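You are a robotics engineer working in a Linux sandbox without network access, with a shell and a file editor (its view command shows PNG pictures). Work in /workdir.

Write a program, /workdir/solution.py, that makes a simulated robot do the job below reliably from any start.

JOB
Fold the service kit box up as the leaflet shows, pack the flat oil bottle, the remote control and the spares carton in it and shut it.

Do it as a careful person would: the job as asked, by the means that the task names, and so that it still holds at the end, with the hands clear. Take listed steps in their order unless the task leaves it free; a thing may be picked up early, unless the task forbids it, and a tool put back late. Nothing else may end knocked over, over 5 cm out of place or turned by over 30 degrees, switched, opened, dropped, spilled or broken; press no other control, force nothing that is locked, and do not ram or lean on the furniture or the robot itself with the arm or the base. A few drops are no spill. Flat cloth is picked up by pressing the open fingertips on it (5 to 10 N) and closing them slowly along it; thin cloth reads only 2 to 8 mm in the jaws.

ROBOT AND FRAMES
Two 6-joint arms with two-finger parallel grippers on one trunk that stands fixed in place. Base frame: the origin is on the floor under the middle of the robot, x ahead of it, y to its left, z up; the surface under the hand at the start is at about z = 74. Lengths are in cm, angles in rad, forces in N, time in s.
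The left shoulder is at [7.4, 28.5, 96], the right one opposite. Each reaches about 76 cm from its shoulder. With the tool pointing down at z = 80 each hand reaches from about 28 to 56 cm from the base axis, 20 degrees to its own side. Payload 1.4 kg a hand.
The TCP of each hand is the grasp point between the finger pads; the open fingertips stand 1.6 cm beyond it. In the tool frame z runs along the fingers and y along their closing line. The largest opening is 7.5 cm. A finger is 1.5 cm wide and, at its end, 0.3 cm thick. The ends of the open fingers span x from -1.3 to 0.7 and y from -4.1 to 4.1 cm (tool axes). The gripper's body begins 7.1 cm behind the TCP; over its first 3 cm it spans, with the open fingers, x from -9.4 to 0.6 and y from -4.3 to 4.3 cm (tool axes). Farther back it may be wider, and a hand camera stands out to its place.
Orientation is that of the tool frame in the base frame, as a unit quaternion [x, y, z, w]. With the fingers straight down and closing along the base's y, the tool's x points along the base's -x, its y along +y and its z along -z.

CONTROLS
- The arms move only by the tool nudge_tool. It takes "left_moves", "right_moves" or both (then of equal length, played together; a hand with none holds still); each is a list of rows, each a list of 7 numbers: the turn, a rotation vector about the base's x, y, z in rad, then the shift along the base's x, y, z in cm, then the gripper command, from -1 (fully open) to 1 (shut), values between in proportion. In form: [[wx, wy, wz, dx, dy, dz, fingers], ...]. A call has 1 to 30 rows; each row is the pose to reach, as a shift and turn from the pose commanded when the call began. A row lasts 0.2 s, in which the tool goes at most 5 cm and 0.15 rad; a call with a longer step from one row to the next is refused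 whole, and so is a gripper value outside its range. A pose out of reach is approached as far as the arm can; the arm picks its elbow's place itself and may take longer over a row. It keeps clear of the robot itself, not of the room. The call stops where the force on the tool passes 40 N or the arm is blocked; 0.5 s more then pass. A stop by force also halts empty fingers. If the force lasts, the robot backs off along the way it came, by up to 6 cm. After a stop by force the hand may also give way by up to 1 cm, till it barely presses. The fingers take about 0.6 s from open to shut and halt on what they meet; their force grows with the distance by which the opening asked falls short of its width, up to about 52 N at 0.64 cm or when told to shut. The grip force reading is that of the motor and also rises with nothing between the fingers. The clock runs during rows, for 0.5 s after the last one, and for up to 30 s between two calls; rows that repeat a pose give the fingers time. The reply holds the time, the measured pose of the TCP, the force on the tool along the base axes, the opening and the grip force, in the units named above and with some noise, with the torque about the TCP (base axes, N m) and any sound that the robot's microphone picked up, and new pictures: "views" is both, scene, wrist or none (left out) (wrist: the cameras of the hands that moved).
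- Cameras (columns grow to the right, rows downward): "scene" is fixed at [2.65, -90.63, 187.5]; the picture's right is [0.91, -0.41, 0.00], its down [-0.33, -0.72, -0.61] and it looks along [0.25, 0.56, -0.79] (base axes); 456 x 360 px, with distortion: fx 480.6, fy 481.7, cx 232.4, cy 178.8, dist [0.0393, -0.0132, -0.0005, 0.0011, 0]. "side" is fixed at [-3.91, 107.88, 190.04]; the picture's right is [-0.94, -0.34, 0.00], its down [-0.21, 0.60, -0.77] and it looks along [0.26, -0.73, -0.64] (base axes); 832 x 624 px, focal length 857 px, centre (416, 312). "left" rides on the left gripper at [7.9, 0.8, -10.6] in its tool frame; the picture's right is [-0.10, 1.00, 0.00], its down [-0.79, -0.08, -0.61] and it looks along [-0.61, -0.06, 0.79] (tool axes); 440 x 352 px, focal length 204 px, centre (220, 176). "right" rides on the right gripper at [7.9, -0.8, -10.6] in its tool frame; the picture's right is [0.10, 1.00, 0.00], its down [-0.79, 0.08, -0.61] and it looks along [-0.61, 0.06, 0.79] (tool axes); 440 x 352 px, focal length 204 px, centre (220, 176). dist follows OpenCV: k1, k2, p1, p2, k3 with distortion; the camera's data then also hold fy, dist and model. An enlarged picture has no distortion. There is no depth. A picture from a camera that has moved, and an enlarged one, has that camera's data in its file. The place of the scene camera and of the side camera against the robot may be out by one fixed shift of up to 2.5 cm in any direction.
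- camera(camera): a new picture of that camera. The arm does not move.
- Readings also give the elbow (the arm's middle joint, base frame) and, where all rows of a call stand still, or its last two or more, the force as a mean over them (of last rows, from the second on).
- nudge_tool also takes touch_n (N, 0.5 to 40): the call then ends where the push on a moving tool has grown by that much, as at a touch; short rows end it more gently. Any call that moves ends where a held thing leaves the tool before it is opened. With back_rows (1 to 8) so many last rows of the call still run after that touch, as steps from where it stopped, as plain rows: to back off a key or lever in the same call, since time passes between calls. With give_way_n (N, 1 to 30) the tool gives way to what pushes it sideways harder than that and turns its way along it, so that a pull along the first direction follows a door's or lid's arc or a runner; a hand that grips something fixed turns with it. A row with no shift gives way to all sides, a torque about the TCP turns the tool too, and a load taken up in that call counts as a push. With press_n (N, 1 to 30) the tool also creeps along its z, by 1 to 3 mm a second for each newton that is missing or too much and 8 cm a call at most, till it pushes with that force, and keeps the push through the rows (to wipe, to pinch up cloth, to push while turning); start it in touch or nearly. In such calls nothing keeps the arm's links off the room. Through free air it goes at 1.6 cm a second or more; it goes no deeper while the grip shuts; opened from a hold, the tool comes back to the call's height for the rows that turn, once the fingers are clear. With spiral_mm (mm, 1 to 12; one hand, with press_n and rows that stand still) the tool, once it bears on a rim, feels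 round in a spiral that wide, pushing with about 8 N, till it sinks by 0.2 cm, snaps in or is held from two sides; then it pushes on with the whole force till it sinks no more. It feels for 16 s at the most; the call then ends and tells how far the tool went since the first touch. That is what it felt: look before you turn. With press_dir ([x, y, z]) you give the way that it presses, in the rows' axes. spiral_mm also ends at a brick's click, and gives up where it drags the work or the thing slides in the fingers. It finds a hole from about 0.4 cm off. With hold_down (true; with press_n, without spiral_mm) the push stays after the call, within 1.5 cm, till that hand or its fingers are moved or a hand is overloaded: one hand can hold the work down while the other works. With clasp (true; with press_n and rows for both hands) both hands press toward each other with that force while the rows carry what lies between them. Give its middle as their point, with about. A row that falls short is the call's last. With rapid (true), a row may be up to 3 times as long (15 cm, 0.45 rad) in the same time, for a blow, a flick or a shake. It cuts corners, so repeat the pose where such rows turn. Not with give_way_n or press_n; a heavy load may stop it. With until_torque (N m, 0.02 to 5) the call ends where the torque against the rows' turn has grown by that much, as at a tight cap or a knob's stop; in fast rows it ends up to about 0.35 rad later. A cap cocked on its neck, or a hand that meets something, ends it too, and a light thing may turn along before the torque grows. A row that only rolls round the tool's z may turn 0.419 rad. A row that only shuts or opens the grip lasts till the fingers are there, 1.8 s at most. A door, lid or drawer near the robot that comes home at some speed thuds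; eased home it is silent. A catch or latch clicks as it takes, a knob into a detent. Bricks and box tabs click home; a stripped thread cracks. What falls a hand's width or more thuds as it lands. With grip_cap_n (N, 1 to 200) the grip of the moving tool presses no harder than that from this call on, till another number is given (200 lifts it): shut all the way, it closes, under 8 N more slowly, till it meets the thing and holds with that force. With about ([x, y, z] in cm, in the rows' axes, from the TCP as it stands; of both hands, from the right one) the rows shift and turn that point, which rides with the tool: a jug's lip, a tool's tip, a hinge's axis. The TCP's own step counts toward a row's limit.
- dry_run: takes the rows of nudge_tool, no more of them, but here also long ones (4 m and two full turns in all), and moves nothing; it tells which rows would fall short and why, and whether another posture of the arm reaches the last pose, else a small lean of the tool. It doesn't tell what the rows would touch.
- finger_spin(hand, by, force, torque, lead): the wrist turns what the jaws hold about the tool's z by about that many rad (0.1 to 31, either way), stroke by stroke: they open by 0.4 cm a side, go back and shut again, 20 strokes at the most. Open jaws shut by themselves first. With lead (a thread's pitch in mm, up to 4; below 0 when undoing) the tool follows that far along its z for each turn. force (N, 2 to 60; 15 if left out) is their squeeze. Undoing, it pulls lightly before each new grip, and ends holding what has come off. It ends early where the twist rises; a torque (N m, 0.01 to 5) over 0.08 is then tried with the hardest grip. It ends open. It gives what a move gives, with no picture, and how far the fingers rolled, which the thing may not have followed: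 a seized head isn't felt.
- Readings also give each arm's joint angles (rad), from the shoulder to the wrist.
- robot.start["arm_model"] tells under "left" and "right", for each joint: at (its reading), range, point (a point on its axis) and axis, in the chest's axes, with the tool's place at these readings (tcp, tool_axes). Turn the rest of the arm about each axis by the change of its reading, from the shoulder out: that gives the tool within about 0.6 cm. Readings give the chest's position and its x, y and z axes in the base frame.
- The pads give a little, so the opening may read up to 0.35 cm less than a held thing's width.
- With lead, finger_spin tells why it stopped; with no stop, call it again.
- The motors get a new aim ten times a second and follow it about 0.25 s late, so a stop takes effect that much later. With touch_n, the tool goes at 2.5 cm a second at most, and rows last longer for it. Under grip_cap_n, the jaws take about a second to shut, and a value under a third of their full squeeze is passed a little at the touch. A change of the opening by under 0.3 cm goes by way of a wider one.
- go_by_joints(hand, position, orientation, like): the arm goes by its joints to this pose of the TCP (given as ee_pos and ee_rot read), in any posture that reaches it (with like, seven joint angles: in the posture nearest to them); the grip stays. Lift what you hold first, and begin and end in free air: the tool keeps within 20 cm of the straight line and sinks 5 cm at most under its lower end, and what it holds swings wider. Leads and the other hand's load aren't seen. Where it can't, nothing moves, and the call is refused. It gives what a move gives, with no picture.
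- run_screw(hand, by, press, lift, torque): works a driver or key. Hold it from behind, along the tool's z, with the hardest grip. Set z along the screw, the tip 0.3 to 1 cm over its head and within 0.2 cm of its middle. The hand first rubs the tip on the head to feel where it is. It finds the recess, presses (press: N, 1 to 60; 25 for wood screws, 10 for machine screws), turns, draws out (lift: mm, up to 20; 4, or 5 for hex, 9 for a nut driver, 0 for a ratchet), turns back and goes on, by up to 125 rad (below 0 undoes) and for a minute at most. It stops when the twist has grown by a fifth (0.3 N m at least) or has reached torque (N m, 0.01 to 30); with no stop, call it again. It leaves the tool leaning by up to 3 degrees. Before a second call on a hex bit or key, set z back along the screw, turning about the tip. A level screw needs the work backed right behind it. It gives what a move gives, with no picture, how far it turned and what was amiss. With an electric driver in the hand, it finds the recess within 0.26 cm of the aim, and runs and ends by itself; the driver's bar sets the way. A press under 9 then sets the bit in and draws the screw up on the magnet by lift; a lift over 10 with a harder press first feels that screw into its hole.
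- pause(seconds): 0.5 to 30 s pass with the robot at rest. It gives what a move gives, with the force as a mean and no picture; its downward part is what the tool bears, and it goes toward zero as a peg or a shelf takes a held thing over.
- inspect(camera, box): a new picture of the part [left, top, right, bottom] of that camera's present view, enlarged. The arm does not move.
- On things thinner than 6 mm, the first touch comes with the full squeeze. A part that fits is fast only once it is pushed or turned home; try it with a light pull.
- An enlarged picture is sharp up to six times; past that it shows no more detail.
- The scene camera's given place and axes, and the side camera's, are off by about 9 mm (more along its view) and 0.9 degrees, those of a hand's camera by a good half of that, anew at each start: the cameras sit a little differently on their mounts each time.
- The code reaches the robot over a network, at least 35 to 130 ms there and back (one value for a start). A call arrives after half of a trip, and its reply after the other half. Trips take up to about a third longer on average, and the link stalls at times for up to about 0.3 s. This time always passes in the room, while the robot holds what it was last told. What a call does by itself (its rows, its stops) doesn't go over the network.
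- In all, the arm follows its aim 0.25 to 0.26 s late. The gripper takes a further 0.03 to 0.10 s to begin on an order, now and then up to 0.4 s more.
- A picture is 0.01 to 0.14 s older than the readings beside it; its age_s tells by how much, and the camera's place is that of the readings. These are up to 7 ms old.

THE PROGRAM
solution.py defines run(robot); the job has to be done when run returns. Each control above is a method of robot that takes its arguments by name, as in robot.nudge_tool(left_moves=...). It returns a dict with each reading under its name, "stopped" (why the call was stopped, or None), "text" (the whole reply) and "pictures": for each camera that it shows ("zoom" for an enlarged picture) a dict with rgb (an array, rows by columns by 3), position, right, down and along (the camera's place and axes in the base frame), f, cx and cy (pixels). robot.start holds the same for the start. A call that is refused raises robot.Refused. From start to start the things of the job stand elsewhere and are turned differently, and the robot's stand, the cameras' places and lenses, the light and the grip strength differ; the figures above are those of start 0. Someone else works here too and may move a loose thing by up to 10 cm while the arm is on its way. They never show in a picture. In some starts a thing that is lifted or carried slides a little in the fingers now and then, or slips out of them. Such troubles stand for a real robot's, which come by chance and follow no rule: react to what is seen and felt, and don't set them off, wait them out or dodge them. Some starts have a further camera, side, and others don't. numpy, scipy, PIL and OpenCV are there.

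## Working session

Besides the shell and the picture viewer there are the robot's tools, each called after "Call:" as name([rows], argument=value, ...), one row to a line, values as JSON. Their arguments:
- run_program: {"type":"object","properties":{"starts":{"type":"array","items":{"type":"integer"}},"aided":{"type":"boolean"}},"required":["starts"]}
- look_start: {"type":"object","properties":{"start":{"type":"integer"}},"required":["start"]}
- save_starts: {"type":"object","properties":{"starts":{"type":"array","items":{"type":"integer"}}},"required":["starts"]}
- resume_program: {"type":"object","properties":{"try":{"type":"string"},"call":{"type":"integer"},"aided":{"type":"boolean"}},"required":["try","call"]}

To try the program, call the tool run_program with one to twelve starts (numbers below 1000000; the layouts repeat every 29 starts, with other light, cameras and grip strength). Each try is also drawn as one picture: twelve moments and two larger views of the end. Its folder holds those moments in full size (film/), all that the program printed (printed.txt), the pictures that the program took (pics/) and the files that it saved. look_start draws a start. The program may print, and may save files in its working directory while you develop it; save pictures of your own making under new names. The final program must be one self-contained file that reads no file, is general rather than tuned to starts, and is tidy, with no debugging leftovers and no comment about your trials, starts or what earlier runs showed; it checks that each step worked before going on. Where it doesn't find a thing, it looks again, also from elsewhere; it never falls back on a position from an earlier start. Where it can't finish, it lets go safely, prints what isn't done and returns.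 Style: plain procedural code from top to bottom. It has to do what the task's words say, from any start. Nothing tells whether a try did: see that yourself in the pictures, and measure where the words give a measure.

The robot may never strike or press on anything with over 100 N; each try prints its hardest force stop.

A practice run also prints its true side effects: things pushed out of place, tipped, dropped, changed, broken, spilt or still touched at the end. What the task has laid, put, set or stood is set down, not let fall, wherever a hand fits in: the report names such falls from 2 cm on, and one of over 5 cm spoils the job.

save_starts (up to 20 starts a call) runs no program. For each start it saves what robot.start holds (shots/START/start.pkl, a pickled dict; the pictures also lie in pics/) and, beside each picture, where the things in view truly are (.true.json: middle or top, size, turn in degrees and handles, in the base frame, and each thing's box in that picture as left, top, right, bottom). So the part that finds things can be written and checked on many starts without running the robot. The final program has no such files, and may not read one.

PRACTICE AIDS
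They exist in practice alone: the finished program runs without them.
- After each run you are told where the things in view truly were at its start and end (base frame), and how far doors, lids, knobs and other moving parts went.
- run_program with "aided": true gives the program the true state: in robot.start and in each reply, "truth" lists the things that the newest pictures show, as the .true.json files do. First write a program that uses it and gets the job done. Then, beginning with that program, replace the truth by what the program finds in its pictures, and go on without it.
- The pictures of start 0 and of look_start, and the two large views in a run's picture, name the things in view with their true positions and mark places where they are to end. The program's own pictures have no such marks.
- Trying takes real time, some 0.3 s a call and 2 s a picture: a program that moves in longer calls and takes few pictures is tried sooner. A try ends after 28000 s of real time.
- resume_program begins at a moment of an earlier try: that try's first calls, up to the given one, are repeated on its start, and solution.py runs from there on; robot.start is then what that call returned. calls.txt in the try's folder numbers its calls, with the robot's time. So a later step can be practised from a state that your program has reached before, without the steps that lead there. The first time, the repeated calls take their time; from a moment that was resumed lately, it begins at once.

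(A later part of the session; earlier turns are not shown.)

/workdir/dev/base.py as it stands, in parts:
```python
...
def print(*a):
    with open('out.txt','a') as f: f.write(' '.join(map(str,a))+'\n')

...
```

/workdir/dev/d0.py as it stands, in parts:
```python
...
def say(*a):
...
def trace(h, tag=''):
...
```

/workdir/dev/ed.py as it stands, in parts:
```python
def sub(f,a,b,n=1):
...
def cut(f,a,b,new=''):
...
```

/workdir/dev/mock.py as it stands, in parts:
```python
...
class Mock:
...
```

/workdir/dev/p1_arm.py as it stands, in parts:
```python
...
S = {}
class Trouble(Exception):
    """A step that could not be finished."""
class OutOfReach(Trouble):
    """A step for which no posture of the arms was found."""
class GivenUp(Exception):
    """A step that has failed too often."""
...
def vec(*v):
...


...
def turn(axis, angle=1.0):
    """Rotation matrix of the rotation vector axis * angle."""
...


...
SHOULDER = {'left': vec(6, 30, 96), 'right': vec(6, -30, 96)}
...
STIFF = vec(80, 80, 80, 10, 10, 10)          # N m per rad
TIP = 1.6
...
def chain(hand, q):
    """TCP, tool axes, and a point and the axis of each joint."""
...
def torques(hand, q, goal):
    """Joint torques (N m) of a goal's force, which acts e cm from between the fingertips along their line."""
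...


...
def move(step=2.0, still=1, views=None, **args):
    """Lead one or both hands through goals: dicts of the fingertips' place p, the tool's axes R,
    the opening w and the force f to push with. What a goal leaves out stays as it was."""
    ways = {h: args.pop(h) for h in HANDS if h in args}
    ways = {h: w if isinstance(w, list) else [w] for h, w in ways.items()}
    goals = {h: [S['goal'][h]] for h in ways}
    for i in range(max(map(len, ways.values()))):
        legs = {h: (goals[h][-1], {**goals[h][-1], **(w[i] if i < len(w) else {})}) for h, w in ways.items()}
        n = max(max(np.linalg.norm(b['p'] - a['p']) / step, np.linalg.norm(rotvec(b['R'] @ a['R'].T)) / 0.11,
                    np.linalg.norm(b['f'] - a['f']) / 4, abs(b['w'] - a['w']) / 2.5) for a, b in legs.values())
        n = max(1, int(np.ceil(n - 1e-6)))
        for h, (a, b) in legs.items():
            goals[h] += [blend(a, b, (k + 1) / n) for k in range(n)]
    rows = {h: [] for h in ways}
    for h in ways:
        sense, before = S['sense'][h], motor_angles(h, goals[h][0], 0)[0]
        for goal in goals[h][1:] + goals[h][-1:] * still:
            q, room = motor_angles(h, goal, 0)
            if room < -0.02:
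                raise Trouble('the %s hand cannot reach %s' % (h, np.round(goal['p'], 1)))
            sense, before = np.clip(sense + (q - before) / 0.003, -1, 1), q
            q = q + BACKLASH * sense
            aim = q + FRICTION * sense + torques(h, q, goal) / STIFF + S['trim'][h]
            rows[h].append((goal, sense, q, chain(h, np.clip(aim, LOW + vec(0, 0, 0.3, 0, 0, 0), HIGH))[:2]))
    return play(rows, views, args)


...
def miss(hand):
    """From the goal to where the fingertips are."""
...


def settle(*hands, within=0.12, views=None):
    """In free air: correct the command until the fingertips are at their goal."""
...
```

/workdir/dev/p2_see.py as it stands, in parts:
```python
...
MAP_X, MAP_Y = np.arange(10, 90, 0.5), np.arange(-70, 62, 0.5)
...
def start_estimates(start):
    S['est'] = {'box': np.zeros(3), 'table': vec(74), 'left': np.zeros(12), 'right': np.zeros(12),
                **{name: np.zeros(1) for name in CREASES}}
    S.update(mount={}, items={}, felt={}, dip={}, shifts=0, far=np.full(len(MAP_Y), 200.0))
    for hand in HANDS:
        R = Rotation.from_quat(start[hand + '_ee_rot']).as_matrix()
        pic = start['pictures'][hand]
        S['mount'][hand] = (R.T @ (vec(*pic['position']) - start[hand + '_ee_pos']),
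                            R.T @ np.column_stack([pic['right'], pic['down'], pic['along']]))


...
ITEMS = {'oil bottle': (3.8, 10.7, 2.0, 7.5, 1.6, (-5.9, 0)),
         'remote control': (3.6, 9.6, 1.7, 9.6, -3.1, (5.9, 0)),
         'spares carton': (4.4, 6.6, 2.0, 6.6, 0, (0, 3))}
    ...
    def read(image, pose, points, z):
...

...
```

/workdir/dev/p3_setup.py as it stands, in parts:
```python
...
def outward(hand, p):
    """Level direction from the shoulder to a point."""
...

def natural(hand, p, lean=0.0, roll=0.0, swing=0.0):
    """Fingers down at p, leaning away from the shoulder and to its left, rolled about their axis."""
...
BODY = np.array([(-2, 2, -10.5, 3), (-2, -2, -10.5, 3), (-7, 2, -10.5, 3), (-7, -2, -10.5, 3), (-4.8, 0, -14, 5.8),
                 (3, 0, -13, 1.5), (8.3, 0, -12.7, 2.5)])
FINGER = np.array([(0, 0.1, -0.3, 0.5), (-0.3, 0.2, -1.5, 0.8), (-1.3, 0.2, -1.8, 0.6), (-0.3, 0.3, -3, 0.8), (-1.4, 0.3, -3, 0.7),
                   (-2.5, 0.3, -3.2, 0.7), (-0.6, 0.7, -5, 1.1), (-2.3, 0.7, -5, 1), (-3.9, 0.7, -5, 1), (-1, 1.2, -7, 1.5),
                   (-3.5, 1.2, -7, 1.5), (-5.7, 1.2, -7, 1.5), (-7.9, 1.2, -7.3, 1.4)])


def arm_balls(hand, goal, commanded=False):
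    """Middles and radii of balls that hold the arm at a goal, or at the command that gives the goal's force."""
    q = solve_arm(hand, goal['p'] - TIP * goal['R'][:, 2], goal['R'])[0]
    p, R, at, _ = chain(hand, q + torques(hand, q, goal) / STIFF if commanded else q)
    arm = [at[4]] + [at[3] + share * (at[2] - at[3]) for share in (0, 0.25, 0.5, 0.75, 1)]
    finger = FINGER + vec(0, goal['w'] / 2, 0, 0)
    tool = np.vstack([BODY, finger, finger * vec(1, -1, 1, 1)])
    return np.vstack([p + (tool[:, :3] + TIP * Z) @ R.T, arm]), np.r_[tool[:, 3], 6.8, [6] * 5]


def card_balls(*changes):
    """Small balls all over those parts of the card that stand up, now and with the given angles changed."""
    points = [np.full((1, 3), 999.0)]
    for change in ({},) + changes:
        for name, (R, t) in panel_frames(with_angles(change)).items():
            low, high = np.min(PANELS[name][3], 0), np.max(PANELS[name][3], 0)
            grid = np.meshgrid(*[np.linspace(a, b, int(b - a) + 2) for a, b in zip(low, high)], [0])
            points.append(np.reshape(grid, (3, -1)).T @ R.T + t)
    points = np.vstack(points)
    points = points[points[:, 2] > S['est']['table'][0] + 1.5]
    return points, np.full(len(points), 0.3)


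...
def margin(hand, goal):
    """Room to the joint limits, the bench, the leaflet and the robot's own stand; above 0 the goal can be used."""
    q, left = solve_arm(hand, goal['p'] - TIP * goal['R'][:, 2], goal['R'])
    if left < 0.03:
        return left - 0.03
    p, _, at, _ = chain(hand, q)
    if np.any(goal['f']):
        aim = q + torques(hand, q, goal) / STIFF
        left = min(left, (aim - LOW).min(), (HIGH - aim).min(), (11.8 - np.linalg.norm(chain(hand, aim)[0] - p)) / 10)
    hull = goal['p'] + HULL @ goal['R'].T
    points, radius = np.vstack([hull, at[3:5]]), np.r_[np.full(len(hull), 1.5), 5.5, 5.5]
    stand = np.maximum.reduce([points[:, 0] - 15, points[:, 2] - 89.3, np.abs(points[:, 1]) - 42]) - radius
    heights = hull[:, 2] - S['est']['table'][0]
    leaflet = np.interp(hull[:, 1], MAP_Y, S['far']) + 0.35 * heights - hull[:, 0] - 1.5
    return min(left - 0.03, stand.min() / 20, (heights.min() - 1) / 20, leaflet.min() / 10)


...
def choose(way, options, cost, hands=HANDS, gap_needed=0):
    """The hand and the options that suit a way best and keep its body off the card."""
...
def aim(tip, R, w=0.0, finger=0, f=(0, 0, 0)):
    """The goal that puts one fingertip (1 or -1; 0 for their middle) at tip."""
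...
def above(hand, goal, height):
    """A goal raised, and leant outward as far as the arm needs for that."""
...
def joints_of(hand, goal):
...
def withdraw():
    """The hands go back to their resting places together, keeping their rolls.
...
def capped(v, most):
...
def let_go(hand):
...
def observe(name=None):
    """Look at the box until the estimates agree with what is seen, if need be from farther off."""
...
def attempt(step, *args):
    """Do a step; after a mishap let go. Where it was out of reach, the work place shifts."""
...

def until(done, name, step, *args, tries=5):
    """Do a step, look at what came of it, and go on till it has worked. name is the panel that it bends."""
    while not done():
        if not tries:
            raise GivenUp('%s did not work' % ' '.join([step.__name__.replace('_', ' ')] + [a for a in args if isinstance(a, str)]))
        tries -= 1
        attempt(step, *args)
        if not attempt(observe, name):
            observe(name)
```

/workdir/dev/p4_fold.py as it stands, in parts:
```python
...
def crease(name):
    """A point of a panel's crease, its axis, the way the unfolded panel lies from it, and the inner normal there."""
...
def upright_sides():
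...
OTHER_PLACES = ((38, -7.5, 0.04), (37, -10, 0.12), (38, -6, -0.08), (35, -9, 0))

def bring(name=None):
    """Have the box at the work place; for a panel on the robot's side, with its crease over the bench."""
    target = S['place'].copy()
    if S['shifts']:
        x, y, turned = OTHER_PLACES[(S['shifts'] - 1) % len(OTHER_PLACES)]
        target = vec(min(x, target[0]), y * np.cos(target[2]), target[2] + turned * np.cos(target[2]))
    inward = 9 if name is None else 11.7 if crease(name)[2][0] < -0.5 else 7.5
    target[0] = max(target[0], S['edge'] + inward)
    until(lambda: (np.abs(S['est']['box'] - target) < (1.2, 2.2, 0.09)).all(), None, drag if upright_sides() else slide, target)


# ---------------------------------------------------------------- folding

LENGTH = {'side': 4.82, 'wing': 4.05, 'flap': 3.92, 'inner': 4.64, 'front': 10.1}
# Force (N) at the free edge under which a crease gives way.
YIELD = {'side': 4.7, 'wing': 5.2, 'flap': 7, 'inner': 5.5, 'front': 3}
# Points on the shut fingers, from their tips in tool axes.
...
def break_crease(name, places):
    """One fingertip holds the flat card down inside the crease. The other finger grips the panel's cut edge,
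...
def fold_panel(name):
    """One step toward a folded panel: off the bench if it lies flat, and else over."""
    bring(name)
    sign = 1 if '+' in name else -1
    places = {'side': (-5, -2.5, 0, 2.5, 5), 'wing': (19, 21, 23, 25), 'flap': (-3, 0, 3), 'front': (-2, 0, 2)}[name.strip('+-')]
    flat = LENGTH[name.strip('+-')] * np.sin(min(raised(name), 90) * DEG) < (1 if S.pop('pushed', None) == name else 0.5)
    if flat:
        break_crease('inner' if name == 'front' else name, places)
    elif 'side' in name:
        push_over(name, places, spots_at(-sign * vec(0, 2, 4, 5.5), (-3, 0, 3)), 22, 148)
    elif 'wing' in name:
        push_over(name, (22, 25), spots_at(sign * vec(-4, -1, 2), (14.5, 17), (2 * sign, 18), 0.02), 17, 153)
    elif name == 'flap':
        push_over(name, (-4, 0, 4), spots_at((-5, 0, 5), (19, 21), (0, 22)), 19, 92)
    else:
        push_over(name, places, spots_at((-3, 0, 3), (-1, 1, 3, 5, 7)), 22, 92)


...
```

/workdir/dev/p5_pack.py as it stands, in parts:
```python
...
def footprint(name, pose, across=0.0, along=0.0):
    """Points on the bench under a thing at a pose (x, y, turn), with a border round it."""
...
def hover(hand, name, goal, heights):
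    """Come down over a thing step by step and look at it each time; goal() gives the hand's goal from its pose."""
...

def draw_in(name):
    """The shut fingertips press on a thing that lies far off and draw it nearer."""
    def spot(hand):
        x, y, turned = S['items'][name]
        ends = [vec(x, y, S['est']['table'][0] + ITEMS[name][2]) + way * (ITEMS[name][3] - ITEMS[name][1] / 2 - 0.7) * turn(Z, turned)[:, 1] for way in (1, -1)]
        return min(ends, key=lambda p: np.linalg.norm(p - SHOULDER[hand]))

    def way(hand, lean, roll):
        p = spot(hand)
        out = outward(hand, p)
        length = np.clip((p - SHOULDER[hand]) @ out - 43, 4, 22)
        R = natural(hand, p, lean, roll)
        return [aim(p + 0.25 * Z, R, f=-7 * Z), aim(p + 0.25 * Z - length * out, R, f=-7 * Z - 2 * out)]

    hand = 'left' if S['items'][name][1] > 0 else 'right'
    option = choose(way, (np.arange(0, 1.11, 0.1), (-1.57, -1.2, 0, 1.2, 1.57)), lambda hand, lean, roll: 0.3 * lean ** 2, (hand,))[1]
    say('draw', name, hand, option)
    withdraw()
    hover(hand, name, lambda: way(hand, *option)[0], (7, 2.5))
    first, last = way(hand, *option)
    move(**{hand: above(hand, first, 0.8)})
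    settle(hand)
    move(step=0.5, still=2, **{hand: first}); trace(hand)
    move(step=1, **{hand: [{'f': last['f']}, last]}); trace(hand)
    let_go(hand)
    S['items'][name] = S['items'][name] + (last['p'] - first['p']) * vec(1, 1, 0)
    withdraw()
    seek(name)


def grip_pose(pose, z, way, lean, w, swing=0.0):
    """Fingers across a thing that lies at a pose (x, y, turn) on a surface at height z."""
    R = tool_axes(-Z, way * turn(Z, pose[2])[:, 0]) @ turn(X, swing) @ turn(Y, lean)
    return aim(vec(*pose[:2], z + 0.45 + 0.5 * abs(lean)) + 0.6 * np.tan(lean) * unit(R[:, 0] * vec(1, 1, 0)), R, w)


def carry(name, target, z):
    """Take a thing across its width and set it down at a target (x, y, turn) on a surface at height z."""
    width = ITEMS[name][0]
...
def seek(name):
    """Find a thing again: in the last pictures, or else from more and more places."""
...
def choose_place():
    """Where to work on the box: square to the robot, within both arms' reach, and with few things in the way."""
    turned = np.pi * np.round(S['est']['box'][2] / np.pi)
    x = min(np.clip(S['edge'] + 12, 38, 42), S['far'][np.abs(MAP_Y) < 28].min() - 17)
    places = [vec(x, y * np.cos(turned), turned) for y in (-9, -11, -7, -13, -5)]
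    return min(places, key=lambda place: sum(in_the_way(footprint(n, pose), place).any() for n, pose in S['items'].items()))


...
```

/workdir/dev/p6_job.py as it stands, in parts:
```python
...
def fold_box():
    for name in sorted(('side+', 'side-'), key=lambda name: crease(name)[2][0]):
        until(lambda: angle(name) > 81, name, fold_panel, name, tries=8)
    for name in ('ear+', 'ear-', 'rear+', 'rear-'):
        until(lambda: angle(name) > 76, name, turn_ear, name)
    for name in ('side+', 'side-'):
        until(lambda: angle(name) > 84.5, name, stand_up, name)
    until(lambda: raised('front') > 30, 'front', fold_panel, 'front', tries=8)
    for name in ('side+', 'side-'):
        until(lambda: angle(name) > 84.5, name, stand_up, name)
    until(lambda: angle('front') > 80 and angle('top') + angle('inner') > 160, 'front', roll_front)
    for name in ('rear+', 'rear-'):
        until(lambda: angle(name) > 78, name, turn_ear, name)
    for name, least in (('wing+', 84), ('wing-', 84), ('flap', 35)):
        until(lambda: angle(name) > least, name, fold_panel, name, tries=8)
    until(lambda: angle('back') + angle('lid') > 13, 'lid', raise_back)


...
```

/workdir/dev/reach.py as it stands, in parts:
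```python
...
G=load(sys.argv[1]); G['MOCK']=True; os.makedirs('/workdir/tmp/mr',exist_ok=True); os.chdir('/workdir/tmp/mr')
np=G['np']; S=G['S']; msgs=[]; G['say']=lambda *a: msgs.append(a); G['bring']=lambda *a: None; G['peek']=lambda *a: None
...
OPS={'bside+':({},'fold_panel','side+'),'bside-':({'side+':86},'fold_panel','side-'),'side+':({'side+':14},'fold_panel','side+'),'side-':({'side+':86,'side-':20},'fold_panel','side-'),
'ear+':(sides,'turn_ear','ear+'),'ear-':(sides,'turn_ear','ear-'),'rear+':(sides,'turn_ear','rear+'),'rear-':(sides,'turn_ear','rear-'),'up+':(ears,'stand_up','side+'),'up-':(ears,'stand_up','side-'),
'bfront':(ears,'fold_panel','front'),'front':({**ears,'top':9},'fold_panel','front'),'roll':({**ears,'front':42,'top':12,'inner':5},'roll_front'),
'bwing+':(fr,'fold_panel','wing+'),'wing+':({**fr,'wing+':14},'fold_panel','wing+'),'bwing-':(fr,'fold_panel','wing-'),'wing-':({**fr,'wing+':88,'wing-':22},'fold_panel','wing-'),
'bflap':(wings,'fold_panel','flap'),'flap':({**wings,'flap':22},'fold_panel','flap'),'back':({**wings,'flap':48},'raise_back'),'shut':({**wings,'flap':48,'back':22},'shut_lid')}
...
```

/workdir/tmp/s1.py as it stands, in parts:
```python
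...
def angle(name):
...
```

```bash
cd /workdir; cp -r dev tmp/dev_063; cat > tmp/ed1.py <<'EOF'
exec(open('/workdir/dev/ed.py').read())
sub('p1_arm.py',"raise Trouble('the %s hand cannot reach %s' % (h, np.round(goal['p'], 1)))","raise OutOfReach('the %s hand cannot reach %s' % (h, np.round(goal['p'], 1)))")
cut('p3_setup.py','def arm_balls(','def card_balls','''def arm_balls(hand, goal, commanded=False):
    """Middles and radii of balls that hold the arm at a goal, or at the command that gives the goal's force.
    The robot keeps its arms apart by their commands, so the forearm counts at both."""
    q = joints_of(hand, goal)
    poses = chain(hand, q), chain(hand, q + torques(hand, q, goal) / STIFF)
    p, R = poses[commanded][:2]
    arm = [point for _, _, at, _ in poses for point in (at[4], *np.linspace(at[3], at[2], 5))]
    finger = FINGER + vec(0, goal['w'] / 2, 0, 0)
    tool = np.vstack([BODY, finger, finger * vec(1, -1, 1, 1)])
    return np.vstack([p + (tool[:, :3] + TIP * Z) @ R.T, arm]), np.r_[tool[:, 3], FOREARM, FOREARM]


''')
sub('p3_setup.py',"(-3.5, 1.2, -7, 1.5), (-5.7, 1.2, -7, 1.5), (-7.9, 1.2, -7.3, 1.4)])\n","(-3.5, 1.2, -7, 1.5), (-5.7, 1.2, -7, 1.5), (-7.9, 1.2, -7.3, 1.4)])\nFOREARM = (6.8, 6, 6, 7, 8.5, 9)\n")
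sub('p3_setup.py',"np.r_[np.full(len(hull), 1.5), 5.5, 5.5]","np.r_[np.full(len(hull), 1.5), 4.3, 4.3]")
sub('p3_setup.py',"points[:, 0] - 15, points[:, 2] - 89.3,","points[:, 0] - 16.3, points[:, 2] - 90.5,")
cut('p3_setup.py','def until(','','''def until(done, name, step, *args, tries=5, insist=True):
    """Do a step, look at what came of it, and go on till it has worked. name is the panel that it bends."""
    while not done() and tries:
        tries -= 1
        attempt(step, *args)
        if not attempt(observe, name):
            observe(name)
    if insist and not done():
        raise GivenUp('%s did not work' % ' '.join([step.__name__.replace('_', ' ')] + [a for a in args if isinstance(a, str)]))
''')
cut('p4_fold.py','def bring(','# ---------------------------------------------------------------- folding','''def bring(name=None):
    """Have the box at the work place. For a panel on the robot's side, its crease has to lie over the bench
    and clear of the robot; for one on the far side, within reach and clear of the leaflet."""
    side = np.round(crease(name)[2][0]) if name else 0
    if side > 0:
        S['place'][0] = min(S['place'][0], 38.5, S['far'][np.abs(MAP_Y) < 28].min() - 17)
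    least = {-1: max(S['edge'] + 11.7, 37.5), 0: S['edge'] + 9, 1: S['edge'] + 7.5}[side]
    S['place'][0] = max(S['place'][0], least)
    target = S['place'].copy()
    if S['shifts']:
        x, y, turned = OTHER_PLACES[(S['shifts'] - 1) % len(OTHER_PLACES)]
        target = vec(max(min(x, target[0]), least), y * np.cos(target[2]), target[2] + turned * np.cos(target[2]))
    until(lambda: (np.abs(S['est']['box'] - target) < (1.2, 2.2, 0.09)).all(), None, drag if upright_sides() else slide, target)


''')
sub('p4_fold.py','''    bring(name)
    sign = 1 if '+' in name else -1
''','''    sign = 1 if '+' in name else -1
''')
sub('p4_fold.py','''    if flat:
        break_crease(''','''    S['breaks'] = S['breaks'] + 1 if flat else 0
    S['shifts'] += S['breaks'] in (3, 6)
    bring(name)
    if flat:
        break_crease(''')
sub('p2_see.py',"dip={}, shifts=0,","dip={}, shifts=0, breaks=0,")
sub('p5_pack.py',"for y in (-9, -11, -7, -13, -5)]","for y in (-9, -11, -7)]")
cut('p5_pack.py','def draw_in(','def grip_pose','''def draw_in(name):
    """The shut fingertips press on a thing that lies far off and draw it nearer, past the box and the other things."""
    _, length, height, body, _, _ = ITEMS[name]
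    hand = 'left' if S['items'][name][1] > 0 else 'right'
    things = np.vstack([card_balls()[0]] + [footprint(n, pose) for n, pose in S['items'].items() if n != name and pose is not None])

    def path(aside):
        x, y, turned = S['items'][name]
        ends = [vec(x, y, S['est']['table'][0] + height + 0.25) + way * (2 * body - length) / 4 * turn(Z, turned)[:, 1] for way in (1, -1)]
        p = min(ends, key=lambda p: np.linalg.norm(p - SHOULDER[hand]))
        out = outward(hand, p)
        return np.linspace(p, p - np.clip((p - SHOULDER[hand]) @ out - 46, 4, 20) / np.cos(aside) * turn(Z, aside) @ out, 5)

    def way(hand, lean, roll, aside):
        points = path(aside)
        return [aim(p, natural(hand, p, lean, roll), f=-7 * Z + capped(p - points[0], 2)) for p in points]

    def cost(hand, lean, roll, aside):
        points = np.vstack([footprint(name, S['items'][name]) + p - path(aside)[0] for p in path(aside)])
        return 0.3 * lean ** 2 + 0.1 * abs(aside) + 0.1 * max(4 - cdist(points[:, :2], things[:, :2]).min(), 0)

    option = choose(way, (np.arange(0, 1.11, 0.1), (-1.57, -1.2, 0, 1.2, 1.57), (0, -0.3, 0.3, -0.6, 0.6)), cost, (hand,), 2)[1]
    say('draw', name, hand, option)
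    withdraw()
    hover(hand, name, lambda: way(hand, *option)[0], (7, 2.5))
    goals = way(hand, *option)
    move(**{hand: above(hand, goals[0], 0.8)})
    settle(hand)
    move(step=0.5, still=2, **{hand: goals[0]}); trace(hand)
    if miss(hand)[2] < -1.2:
        raise Trouble('the fingertips missed the %s' % name)
    move(step=1, **{hand: [{'f': goals[1]['f']}] + goals[1:]}); trace(hand)
    let_go(hand)
    withdraw()
    seek(name)


''')
sub('p6_job.py','''        until(lambda: angle(name) > 81, name, fold_panel, name, tries=8)
''','''        until(lambda: angle(name) > 80, name, fold_panel, name, tries=9)
        until(lambda: angle(name) > 85, name, fold_panel, name, tries=2, insist=False)
''')
sub('p6_job.py',"until(lambda: angle(name) > 84.5, name, stand_up, name)","until(lambda: angle(name) > 84.5, name, stand_up, name, tries=2, insist=False)",0)
sub('p6_job.py',"'front', fold_panel, 'front', tries=8)","'front', fold_panel, 'front', tries=9)")
sub('p6_job.py',"until(lambda: angle(name) > least, name, fold_panel, name, tries=8)","until(lambda: angle(name) > least, name, fold_panel, name, tries=9)")
EOF
python3 tmp/ed1.py; python3 dev/build.py dev/e0.py; time sh dev/mall.sh 4 11 21 24 5 13 26 15; grep -E "push side|break side\+|draw" tmp/mock{4,11,21,24,5,13}.txt | cut -c1-150
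```

```text
== 4: park oil bottle ;drag right ;drag left ;2 ARMS 0.96;drag left ;drag right ;TROUBLE the two hands cannot reach the work together;drag right ;TROUBLE the two hands cannot reach the work together;drag right ;TROUBLE the two hands cannot reach the work together;drag right ;TROUBLE the two hands cannot reach the work together;drag le
== 11: park spares carton ;drag left ;drag right ;cpu 60.0 sim 1214 calls 464;
== 21: park spares carton ;drag right ;2 drag left ;drag right ;TROUBLE the two hands cannot reach the work together;drag right ;TROUBLE the two hands cannot reach the work together;drag right ;TROUBLE the two hands cannot reach the work together;drag right ;TROUBLE the two hands cannot reach the work together;drag left ;2 TROUBLE the 
== 24: park remote control ;2 drag left ;TROUBLE the two hands cannot reach the work together;drag left ;cpu 55.1 sim 1255 calls 477;
== 5: 8 draw remote control right ;STOPPED pack remote control did not work;cpu 56.3 sim 1146 calls 449;
== 13: 2 drag left ;TROUBLE the two hands cannot reach the work together;drag left ;8 draw remote control right ;STOPPED pack remote control did not work;cpu 58.4 sim 1238 calls 481;
== 26: park oil bottle ;park remote control ;4 drag left ;TROUBLE the two hands cannot reach the work together;drag left ;8 draw spares carton left ;STOPPED pack spares carton did not work;cpu 63.5 sim 1477 calls 563;
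== 15: park oil bottle ;4 drag left ;TROUBLE the two hands cannot reach the work together;drag left ;8 draw spares carton left ;STOPPED pack spares carton did not work;cpu 58.7 sim 1365 calls 526;
tmp/mock4.txt:[42] push side- left (5, -0.2, 0.3, -1) hold (2.0, -3.0, -0.15, 0.46)
tmp/mock4.txt:[75] break side+ right (-5, 0.05, -1) 15 21
tmp/mock4.txt:[89] push side+ right (-5, -0.2, 0.45, 1) hold (-4.0, 3.0, 0.03, -0.04)
tmp/mock11.txt:[45] push side- left (5, -0.06, 0.3, -1) hold (5.5, -3.0, -0.17, 0.45)
tmp/mock11.txt:[78] break side+ right (0, -0.05, -1) 15 30
tmp/mock11.txt:[92] push side+ right (-2.5, -0.2, 0.3, 1) hold (-5.5, 3.0, -0.18, -0.18)
tmp/mock21.txt:[45] push side- left (5, -0.2, 0.3, -1) hold (2.0, -3.0, -0.15, 0.46)
tmp/mock21.txt:[78] break side+ right (-5, -0.0, -1) 15 21
tmp/mock21.txt:[92] push side+ right (-2.5, -0.2, 0.45, 1) hold (-4.0, 3.0, -0.16, -0.2)
tmp/mock24.txt:[42] push side- left (5, -0.2, 0.3, -1) hold (5.5, -3.0, -0.23, 0.17)
tmp/mock24.txt:[76] break side+ right (-2.5, -0.0, -1) 15 21
tmp/mock24.txt:[90] push side+ right (-2.5, -0.2, 0.3, 1) hold (-5.5, 3.0, -0.17, -0.19)
tmp/mock5.txt:[30] push side- left (5, -0.06, 0.15, -1) hold (5.5, -3.0, -0.03, 0.53)
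tmp/mock5.txt:[54] break side+ right (-2.5, -0.0, -1) 15 21
tmp/mock5.txt:[68] push side+ right (-5, -0.2, 0.3, 1) hold (-5.5, 3.0, 0.15, -0.2)
tmp/mock5.txt:[388] draw remote control right (0.4, -1.57, 0)
tmp/mock5.txt:[397] draw remote control right (0.4, -1.57, 0)
tmp/mock5.txt:[406] draw remote control right (0.4, -1.57, 0)
tmp/mock5.txt:[415] draw remote control right (0.4, -1.57, 0)
tmp/mock5.txt:[424] draw remote control right (0.4, -1.57, 0)
tmp/mock5.txt:[433] draw remote control right (0.4, -1.57, 0)
tmp/mock5.txt:[442] draw remote control right (0.4, -1.57, 0)
tmp/mock5.txt:[451] draw remote control right (0.4, -1.57, 0)
tmp/mock13.txt:[29] push side- left (5, -0.13, 0.15, -1) hold (5.5, -3.0, -0.02, 0.53)
tmp/mock13.txt:[62] break side+ right (-5, -0.0, -1) 15 21
tmp/mock13.txt:[76] push side+ right (-5, -0.2, 0.3, 1) hold (-5.5, 3.0, -0.16, -0.19)
tmp/mock13.txt:[420] draw remote control right (0.5, -1.57, 0)
tmp/mock13.txt:[429] draw remote control right (0.5, -1.57, 0)
tmp/mock13.txt:[438] draw remote control right (0.5, -1.57, 0)
tmp/mock13.txt:[447] draw remote control right (0.5, -1.57, 0)
tmp/mock13.txt:[456] draw remote control right (0.5, -1.57, 0)
tmp/mock13.txt:[465] draw remote control right (0.5, -1.57, 0)
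tmp/mock13.txt:[474] draw remote control right (0.5, -1.57, 0)
tmp/mock13.txt:[483] draw remote control right (0.5, -1.57, 0)
real	4m0.314s
user	7m35.683s
sys	0m8.372s
```

```bash
cd /workdir; for n in 4 21 24 13; do echo == $n; grep -E "^\[[0-9]+\] (push|break|ear|roll|raise|lower|drag|TROUBLE|place|STOPPED|slide|stand)" tmp/mock$n.txt | cut -c1-110 | sed -n '1,40p' | awk '{printf "%s | ", $0} END {print ""}'; done
```

```text
== 4
[5] place [42. -9. -0.] edge 34.0 far 76.0 | [17] slide left (0, 21, 0, -0.25) | [17] slide right (0, -2, 0.2, 0.25) | [28] break side- right (0, -0.0, 1) 20 21 | [42] push side- left (5, -0.2, 0.3, -1) hold (2.0, -3.0, -0.15, 0.46) | [66] drag right ('side-', 0, 0, 0.0, 1) | [75] break side+ right (-5, 0.05, -1) 15 21 | [89] push side+ right (-5, -0.2, 0.45, 1) hold (-4.0, 3.0, 0.03, -0.04) | [115] drag left ('side-', 0, 0, 0.0, -1) | [124] ear ear+ right (0.25, 0.9, 0.5) hold (0.0, 6.0, 0.04, -0.03) | [144] ear ear- right (0.25, 1.5, 0.25) hold (0.0, 6.0, 0.04, -0.03) | [165] ear rear+ left (0.45, 0.3, -0.5) hold (-4.0, -2.0, 0.04, 0.02) | [185] ear rear- left (0.45, -1.8, -0.25) hold (0.0, -6.0, 0.05, 0.02) | [206] break inner right (-2, 0.05, -1) 20 21 | [220] push front right (0, -0.2, 0.0, -1) hold (0.0, 7.0, 0.04, -0.03) | [238] roll right (0, 0.15, -1) hold (-3.0, 5.0, -0.14, -0.21) | [281] drag left ('side-', 0, 0, 0.0, -1) | [290] break wing+ left (23, -0.0, 1) 15 21 | [304] push wing+ left (25, -0.13, -0.15, -1) hold (-4.0, 14.5, 0.16, 0.19) | [329] drag right ('side-', 0, 0, 0.0, 1) | [338] break wing- left (25, -0.0, -1) 20 30 | [352] push wing- left (25, -0.2, 0.3, 1) hold (1.0, 14.5, 0.19, 0.16) | [377] break flap left (0, -0.0, 1) 20 30 | [391] TROUBLE the two hands cannot reach the work together | [397] drag right ('side-',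 0, 0, 0.0, 1) | [406] TROUBLE the two hands cannot reach the work together | [412] drag right ('side-', 0, 0, 0.0, 1) | [421] TROUBLE the two hands cannot reach the work together | [427] drag right ('side-', 0, 0, 0.0, 1) | [436] TROUBLE the two hands cannot reach the work together | [442] drag left ('side-', 0, 0, 0.0, -1) | [451] TROUBLE the two hands cannot reach the work together | [457] TROUBLE the two hands cannot reach the work together | [463] drag right ('side-', 0, 0, 0.0, 1) | [472] TROUBLE the two hands cannot reach the work together | [478] drag right ('side-', 0, 0, 0.0, 1) | [487] TROUBLE the two hands cannot reach the work together | [493] STOPPED fold panel flap did not work | 
== 21
[5] place [42. -9.  0.] edge 33.5 far 71.0 | [17] slide left (0, 21, 0, -0.25) | [17] slide right (0, -2, 0.2, 0.25) | [31] break side- right (-2.5, -0.0, 1) 20 30 | [45] push side- left (5, -0.2, 0.3, -1) hold (2.0, -3.0, -0.15, 0.46) | [69] drag right ('side-', 0, 0, 0.0, 1) | [78] break side+ right (-5, -0.0, -1) 15 21 | [92] push side+ right (-2.5, -0.2, 0.45, 1) hold (-4.0, 3.0, -0.16, -0.2) | [118] drag left ('side-', 0, 0, 0.0, -1) | [127] ear ear+ right (0.25, 0.9, 0.5) hold (0.0, 6.0, 0.04, -0.03) | [147] ear ear- right (0.25, 1.5, 0.25) hold (0.0, 6.0, 0.04, -0.03) | [168] ear rear+ left (0.45, 0.3, -0.5) hold (-4.0, -2.0, 0.04, 0.03) | [188] ear rear- left (0.45, -1.8, -0.25) hold (0.0, -6.0, 0.05, 0.02) | [209] break inner right (-2, 0.05, -1) 20 21 | [223] push front right (0, -0.2, 0.0, -1) hold (0.0, 7.0, 0.04, -0.03) | [241] roll right (1.5, -0.15, -1) hold (0.0, 7.0, -0.28, -0.39) | [283] drag left ('side-', 0, 0, 0.0, -1) | [292] break wing+ left (23, -0.0, 1) 15 21 | [306] push wing+ left (25, -0.13, -0.15, -1) hold (-4.0, 14.5, 0.16, 0.19) | [331] drag right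 ('side-', 0, 0, 0.0, 1) | [340] break wing- left (25, -0.0, -1) 20 30 | [354] push wing- left (25, -0.2, 0.3, 1) hold (1.0, 14.5, 0.19, 0.16) | [379] break flap left (0, -0.0, 1) 20 30 | [393] TROUBLE the two hands cannot reach the work together | [399] drag right ('side-', 0, 0, 0.0, 1) | [408] TROUBLE the two hands cannot reach the work together | [414] drag right ('side-', 0, 0, 0.0, 1) | [423] TROUBLE the two hands cannot reach the work together | [429] drag right ('side-', 0, 0, 0.0, 1) | [438] TROUBLE the two hands cannot reach the work together | [444] drag left ('side-', 0, 0, 0.0, -1) | [453] TROUBLE the two hands cannot reach the work together | [459] TROUBLE the two hands cannot reach the work together | [465] drag right ('side-', 0, 0, 0.0, 1) | [474] TROUBLE the two hands cannot reach the work together | [480] drag right ('side-', 0, 0, 0.0, 1) | [489] TROUBLE the two hands cannot reach the work together | [495] STOPPED fold panel flap did not work | 
== 24
[5] place [42. -9. -0.] edge 30.0 far 70.0 | [17] slide left (0, 21, 0.2, -0.25) | [17] slide right (0, -2, 0, 0.25) | [28] break side- right (0, -0.0, 1) 20 30 | [42] push side- left (5, -0.2, 0.3, -1) hold (5.5, -3.0, -0.23, 0.17) | [67] drag left ('side-', 0, 0, 0.0, -1) | [76] break side+ right (-2.5, -0.0, -1) 15 21 | [90] push side+ right (-2.5, -0.2, 0.3, 1) hold (-5.5, 3.0, -0.17, -0.19) | [116] ear ear+ right (-0.15, 1.8, 0.25) hold (0.0, 6.0, 0.04, -0.04) | [138] ear ear- right (0.25, 1.5, 0.5) hold (0.0, 2.0, 0.03, -0.04) | [158] ear rear+ left (0.45, 0.0, -0.5) hold (-4.0, -2.0, 0.04, 0.03) | [179] ear rear- left (0.45, -1.8, -0.5) hold (4.0, -2.0, 0.04, 0.02) | [200] break inner right (-2, 0.05, -1) 20 21 | [214] push front right (0, -0.2, 0.0, -1) hold (0.0, 7.0, 0.04, -0.04) | [232] roll right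 (1.5, -0.3, -1) hold (-3.0, 5.0, 0.03, -0.04) | [275] break wing+ left (21, -0.0, 1) 15 21 | [289] push wing+ left (25, -0.2, -0.15, -1) hold (-4.0, 17.0, 0.15, 0.2) | [314] drag left ('side-', 0, 0, 0.0, -1) | [323] break wing- left (21, -0.0, -1) 20 30 | [337] push wing- left (25, -0.2, 0.3, 1) hold (1.0, 14.5, 0.18, 0.17) | [362] break flap left (0, -0.0, 1) 20 30 | [376] TROUBLE the two hands cannot reach the work together | [382] drag left ('side-', 0, 0, 0.0, -1) | [391] push flap left (4, -0.2, 0.3, 1) hold (-5.0, 19.0, 0.34, 0.06) | [409] raise left (0, -0.3, 1, -30, 60) hold (0.0, 0.0, 0.2, 0.14) | [460] lower left (0.25, -0.9, -0.25) hold (-6.0, -7.95, -0.18, 0.45) | 
== 13
[5] place [40.5 -7.   0. ] edge 28.5 far 72.0 | [5] slide left (0, 21, 0, -0.25) | [5] slide right (0, -2, 0, 0.25) | [15] break side- right (0, -0.0, 1) 20 30 | [29] push side- left (5, -0.13, 0.15, -1) hold (5.5, -3.0, -0.02, 0.53) | [53] drag left ('side-', 0, 0, 0.0, -1) | [62] break side+ right (-5, -0.0, -1) 15 21 | [76] push side+ right (-5, -0.2, 0.3, 1) hold (-5.5, 3.0, -0.16, -0.19) | [102] ear ear+ right (-0.15, 1.8, 0.25) hold (0.0, 6.0, 0.04, -0.03) | [123] ear ear- right (0.25, 1.5, 0.5) hold (0.0, 2.0, 0.03, -0.04) | [143] ear rear+ left (0.25, 0.3, -0.5) hold (-4.0, -2.0, 0.04, 0.03) | [164] ear rear- left (0.45, -1.8, -0.5) hold (4.0, -2.0, 0.04, 0.02) | [185] break inner right (-2, 0.05, -1) 20 21 | [199] push front right (0, -0.2, 0.0, -1) hold (0.0, 7.0, 0.04, -0.03) | [217] roll right (1.5, -0.3, -1) hold (-3.0, 5.0, 0.03, -0.04) | [260] break wing+ left (21, -0.0, 1) 15 21 | [274] push wing+ left (25, -0.2, -0.3, -1) hold (-1.0, 14.5, 0.16, 0.19) | [299] drag left ('side-', 0, 0, 0.0, -1) | [308] break wing- left (21, -0.0, -1) 20 30 | [322] push wing- left (25, -0.2,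 0.3, 1) hold (1.0, 14.5, 0.17, 0.18) | [347] break flap left (0, -0.0, 1) 20 30 | [361] TROUBLE the two hands cannot reach the work together | [367] drag left ('side-', 0, 0, 0.0, -1) | [376] push flap left (4, -0.2, 0.3, 1) hold (-5.0, 19.0, 0.34, 0.07) | [394] raise left (0, -0.3, 1, -30, 60) hold (0.0, 0.0, 0.2, 0.14) | [492] STOPPED pack remote control did not work | 
```

```bash
cd /workdir; cat dev/reach.py; echo ------; cat dev/reach2.py; grep -E "push flap" runs/063_start*/out.txt | cut -c1-140
```

```text
"""reach.py file op... : which box places suit each step"""
import sys,os,copy
sys.path.insert(0,'/workdir/dev')
from mock import *
G=load(sys.argv[1]); G['MOCK']=True; os.makedirs('/workdir/tmp/mr',exist_ok=True); os.chdir('/workdir/tmp/mr')
np=G['np']; S=G['S']; msgs=[]; G['say']=lambda *a: msgs.append(a); G['bring']=lambda *a: None; G['peek']=lambda *a: None
sides={'side+':86,'side-':86}; ears={**sides,'ear+':85,'ear-':85,'rear+':85,'rear-':85}; fr={**ears,'front':90,'top':80,'inner':100}; wings={**fr,'wing+':88,'wing-':88}
OPS={'bside+':({},'fold_panel','side+'),'bside-':({'side+':86},'fold_panel','side-'),'side+':({'side+':14},'fold_panel','side+'),'side-':({'side+':86,'side-':20},'fold_panel','side-'),
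'ear+':(sides,'turn_ear','ear+'),'ear-':(sides,'turn_ear','ear-'),'rear+':(sides,'turn_ear','rear+'),'rear-':(sides,'turn_ear','rear-'),'up+':(ears,'stand_up','side+'),'up-':(ears,'stand_up','side-'),
'bfront':(ears,'fold_panel','front'),'front':({**ears,'top':9},'fold_panel','front'),'roll':({**ears,'front':42,'top':12,'inner':5},'roll_front'),
'bwing+':(fr,'fold_panel','wing+'),'wing+':({**fr,'wing+':14},'fold_panel','wing+'),'bwing-':(fr,'fold_panel','wing-'),'wing-':({**fr,'wing+':88,'wing-':22},'fold_panel','wing-'),
'bflap':(wings,'fold_panel','flap'),'flap':({**wings,'flap':22},'fold_panel','flap'),'back':({**wings,'flap':48},'raise_back'),'shut':({**wings,'flap':48,'back':22},'shut_lid')}
for op in sys.argv[2:] or OPS:
    ang,f,*args=OPS[op]; line=[]
    for x in (35.5,38,40.5,43):
        cell=''
        for y in (-14,-11.5,-9,-6.5,-4):
            bad=0
            for yaw in (-.07,.07):
                S.clear(); m=Mock(G,7); G['start_estimates'](m.start); G['start_arms'](m); S.update(edge=x-13,cams={},T={}); S['est']['box']=np.array([x,y,yaw]); S['est']['table'][0]=74
                S['far']=np.full(len(G['MAP_Y']),x+24.); G['withdraw'](); G['expect'](ang); msgs.clear()
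                try: G[f](*args); G['withdraw'](); c='a' if any(k[0]=='ARMS' for k in msgs) else '.'
                except G['Trouble'] as e: c='x' if 'cannot reach [' not in str(e) else 'r'
                cell+=c
            cell+=' '
        line.append(cell)
    print(op.ljust(7),'| '.join(line),flush=True)
------
s=open('/workdir/dev/reach.py').read().replace("for x in (35.5,38,40.5,43)","for x in (36,38,40,43)").replace("(-14,-11.5,-9,-6.5,-4)","(-12,-9,-6)").replace("(-.07,.07)","(-.07,-.02,.02,.07,.12)")
exec(s)
runs/063_start0/out.txt:[472] push flap right (-4, -0.2, -0.3, -1) hold (5.0, 19.0, 0.14, -0.21)
runs/063_start11/out.txt:[473] push flap left (4, -0.2, 0.15, 1) hold (-5.0, 19.0, 0.13, 0.21)
runs/063_start19/out.txt:[479] push flap right (-4, -0.2, -0.3, -1) hold (5.0, 19.0, 0.14, -0.2)
runs/063_start22/out.txt:[476] push flap right (-4, -0.2, -0.15, -1) hold (5.0, 19.0, 0.25, -0.35)
runs/063_start26/out.txt:[653] push flap left (4, -0.2, 0.15, 1) hold (-5.0, 19.0, 0.05, 0.49)
runs/063_start4/out.txt:[451] push flap left (4, -0.2, 0.15, 1) hold (-5.0, 19.0, 0.15, 0.19)
runs/063_start7/out.txt:[494] push flap left (4, -0.2, 0.15, 1) hold (-5.0, 19.0, -0.26, 0.46)
runs/063_start9/out.txt:[405] push flap left (4, -0.2, 0.3, 1) hold (-5.0, 19.0, 0.14, 0.21)
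```

```bash
cd /workdir; cat > dev/reach3.py <<'EOF'
s=open('/workdir/dev/reach.py').read().split('for op in sys.argv')[0]; exec(s)
nm=['b%d'%i for i in range(7)]+['f']*26+['w5','w4','a1','a2','a3','el']+['Cw5','Cw4','Ca1','Ca2','Ca3','Cel']
for op in sys.argv[2].split(','):
  ang,f,*args=OPS[op]
  for x,y,e in eval(sys.argv[3]):
    S.clear(); m=Mock(G,7); G['start_estimates'](m.start); G['start_arms'](m); S.update(edge=e,cams={},T={}); S['est']['box']=np.array([x,y,0.]); S['est']['table'][0]=74
    S['far']=np.full(len(G['MAP_Y']),x+28.); G['withdraw'](); G['expect'](ang); msgs.clear()
    best=[-99,None]; g0=G['gap']
    def gap(a,b):
        d=G['cdist'](a[0],b[0])-a[1][:,None]-b[1]
        if len(a[0])>100 and len(b[0])==45 and d.min()>best[0]:
            i,j=np.unravel_index(d.argmin(),d.shape); best[:]=d.min(),(nm[i%45],i//45,nm[j])
        return d.min()
    G['gap']=gap
    try: G[f](*args); c='ok'
    except G['Trouble'] as e_: c=str(e_)
    G['gap']=g0
    print(op,x,y,c,round(best[0],1),best[1],[tuple(np.round(v,2).tolist()) if isinstance(v,tuple) else v for k in msgs[:1] for v in k],flush=True)
EOF
python3 dev/reach3.py solution.py flap,side-,wing-,wing+ "[(38,-9,24),(40.5,-9,28.5),(42,-9,30),(43,-9,34),(45.7,-9,34),(42,-7,30),(42,-11,30)]"
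```

```text
flap 38 -9 ok 9.4 ('f', np.int64(6), 'b0') ['push', 'flap', 'left', (4.0, -0.2, 0.3, 1.0), 'hold', (-5.0, 19.0, 0.34, 0.06)]
flap 40.5 -9 the two hands cannot reach the work together 2.2 ('f', np.int64(7), 'f') []
flap 42 -9 the two hands cannot reach the work together 1.7 ('b6', np.int64(8), 'w5') []
flap 43 -9 the two hands cannot reach the work together 1.6 ('b6', np.int64(8), 'w5') []
flap 45.7 -9 the two hands cannot reach the work together 0.4 ('b6', np.int64(8), 'w5') []
flap 42 -7 the two hands cannot reach the work together 1.8 ('b6', np.int64(8), 'w5') []
flap 42 -11 ok 12.5 ('b6', np.int64(6), 'b6') ['push', 'flap', 'left', (4.0, -0.2, 0.15, 1.0), 'hold', (-5.0, 19.0, 0.16, 0.19)]
side- 38 -9 ok 38.6 ('b6', np.int64(3), 'b6') ['push', 'side-', 'left', (5.0, -0.06, 0.3, -1.0), 'hold', (0.0, -3.0, 0.1, 0.6)]
side- 40.5 -9 ok 36.2 ('a3', np.int64(4), 'b6') ['push', 'side-', 'left', (5.0, -0.13, 0.3, -1.0), 'hold', (2.0, -3.0, -0.02, 0.53)]
side- 42 -9 ok 36.1 ('a3', np.int64(4), 'b6') ['push', 'side-', 'left', (5.0, -0.2, 0.3, -1.0), 'hold', (2.0, -3.0, -0.01, 0.53)]
side- 43 -9 ok 36.1 ('a3', np.int64(4), 'b6') ['push', 'side-', 'left', (5.0, -0.2, 0.3, -1.0), 'hold', (2.0, -3.0, -0.0, 0.53)]
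side- 45.7 -9 ok 36.2 ('a3', np.int64(5), 'b6') ['push', 'side-', 'left', (5.0, -0.2, 0.3, -1.0), 'hold', (2.0, -3.0, 0.01, 0.53)]
side- 42 -7 ok 34.8 ('a3', np.int64(4), 'b6') ['push', 'side-', 'left', (5.0, -0.2, 0.3, -1.0), 'hold', (2.0, -3.0, -0.03, 0.53)]
side- 42 -11 ok 37.4 ('a3', np.int64(4), 'b6') ['push', 'side-', 'left', (5.0, -0.2, 0.3, -1.0), 'hold', (2.0, -3.0, 0.01, 0.53)]
wing- 38 -9 ok 20.3 ('w5', np.int64(5), 'b6') ['push', 'wing-', 'left', (25.0, -0.06, 0.3, 1.0), 'hold', (-2.0, 14.5, 0.08, 0.48)]
wing- 40.5 -9 ok 17.0 ('w5', np.int64(5), 'f') ['push', 'wing-', 'left', (25.0, -0.2, 0.3, 1.0), 'hold', (1.0, 14.5, 0.17, 0.17)]
wing- 42 -9 ok 17.4 ('w5', np.int64(6), 'f') ['push', 'wing-', 'left', (25.0, -0.2, 0.3, 1.0), 'hold', (1.0, 14.5, 0.18, 0.17)]
wing- 43 -9 ok 17.8 ('w5', np.int64(6), 'f') ['push', 'wing-', 'left', (25.0, -0.2, 0.3, 1.0), 'hold', (1.0, 14.5, 0.18, 0.17)]
wing- 45.7 -9 ok 18.8 ('w5', np.int64(7), 'f') ['push', 'wing-', 'left', (25.0, -0.2, 0.3, 1.0), 'hold', (1.0, 14.5, 0.19, 0.16)]
wing- 42 -7 ok 15.5 ('w5', np.int64(6), 'f') ['push', 'wing-', 'left', (25.0, -0.2, 0.3, 1.0), 'hold', (1.0, 14.5, 0.17, 0.18)]
wing- 42 -11 ok 17.4 ('w5', np.int64(7), 'f') ['push', 'wing-', 'left', (25.0, -0.2, 0.3, 1.0), 'hold', (-2.0, 14.5, -0.14, 0.21)]
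wing+ 38 -9 ok 8.7 ('b6', np.int64(1), 'w4') ['push', 'wing+', 'left', (25.0, -0.2, -0.15, -1.0), 'hold', (-4.0, 17.0, 0.15, 0.2)]
wing+ 40.5 -9 ok 10.3 ('w5', np.int64(7), 'b6') ['push', 'wing+', 'left', (25.0, -0.13, -0.15, -1.0), 'hold', (-4.0, 14.5, 0.16, 0.19)]
wing+ 42 -9 ok 8.5 ('w5', np.int64(7), 'b6') ['push', 'wing+', 'left', (25.0, -0.13, -0.3, -1.0), 'hold', (-4.0, 17.0, 0.16, 0.19)]
wing+ 43 -9 ok 7.4 ('el', np.int64(7), 'w4') ['push', 'wing+', 'left', (25.0, -0.06, -0.15, -1.0), 'hold', (-4.0, 14.5, 0.34, 0.01)]
wing+ 45.7 -9 ok 7.5 ('w4', np.int64(7), 'b6') ['push', 'wing+', 'left', (25.0, -0.06, -0.3, -1.0), 'hold', (-4.0, 14.5, 0.34, -0.01)]
wing+ 42 -7 ok 8.9 ('w5', np.int64(7), 'b6') ['push', 'wing+', 'left', (25.0, -0.13, -0.3, -1.0), 'hold', (-4.0, 14.5, 0.16, 0.19)]
wing+ 42 -11 ok 10.1 ('w5', np.int64(7), 'b6') ['push', 'wing+', 'left', (25.0, -0.13, -0.3, -1.0), 'hold', (-4.0, 17.0, 0.16, 0.18)]
```

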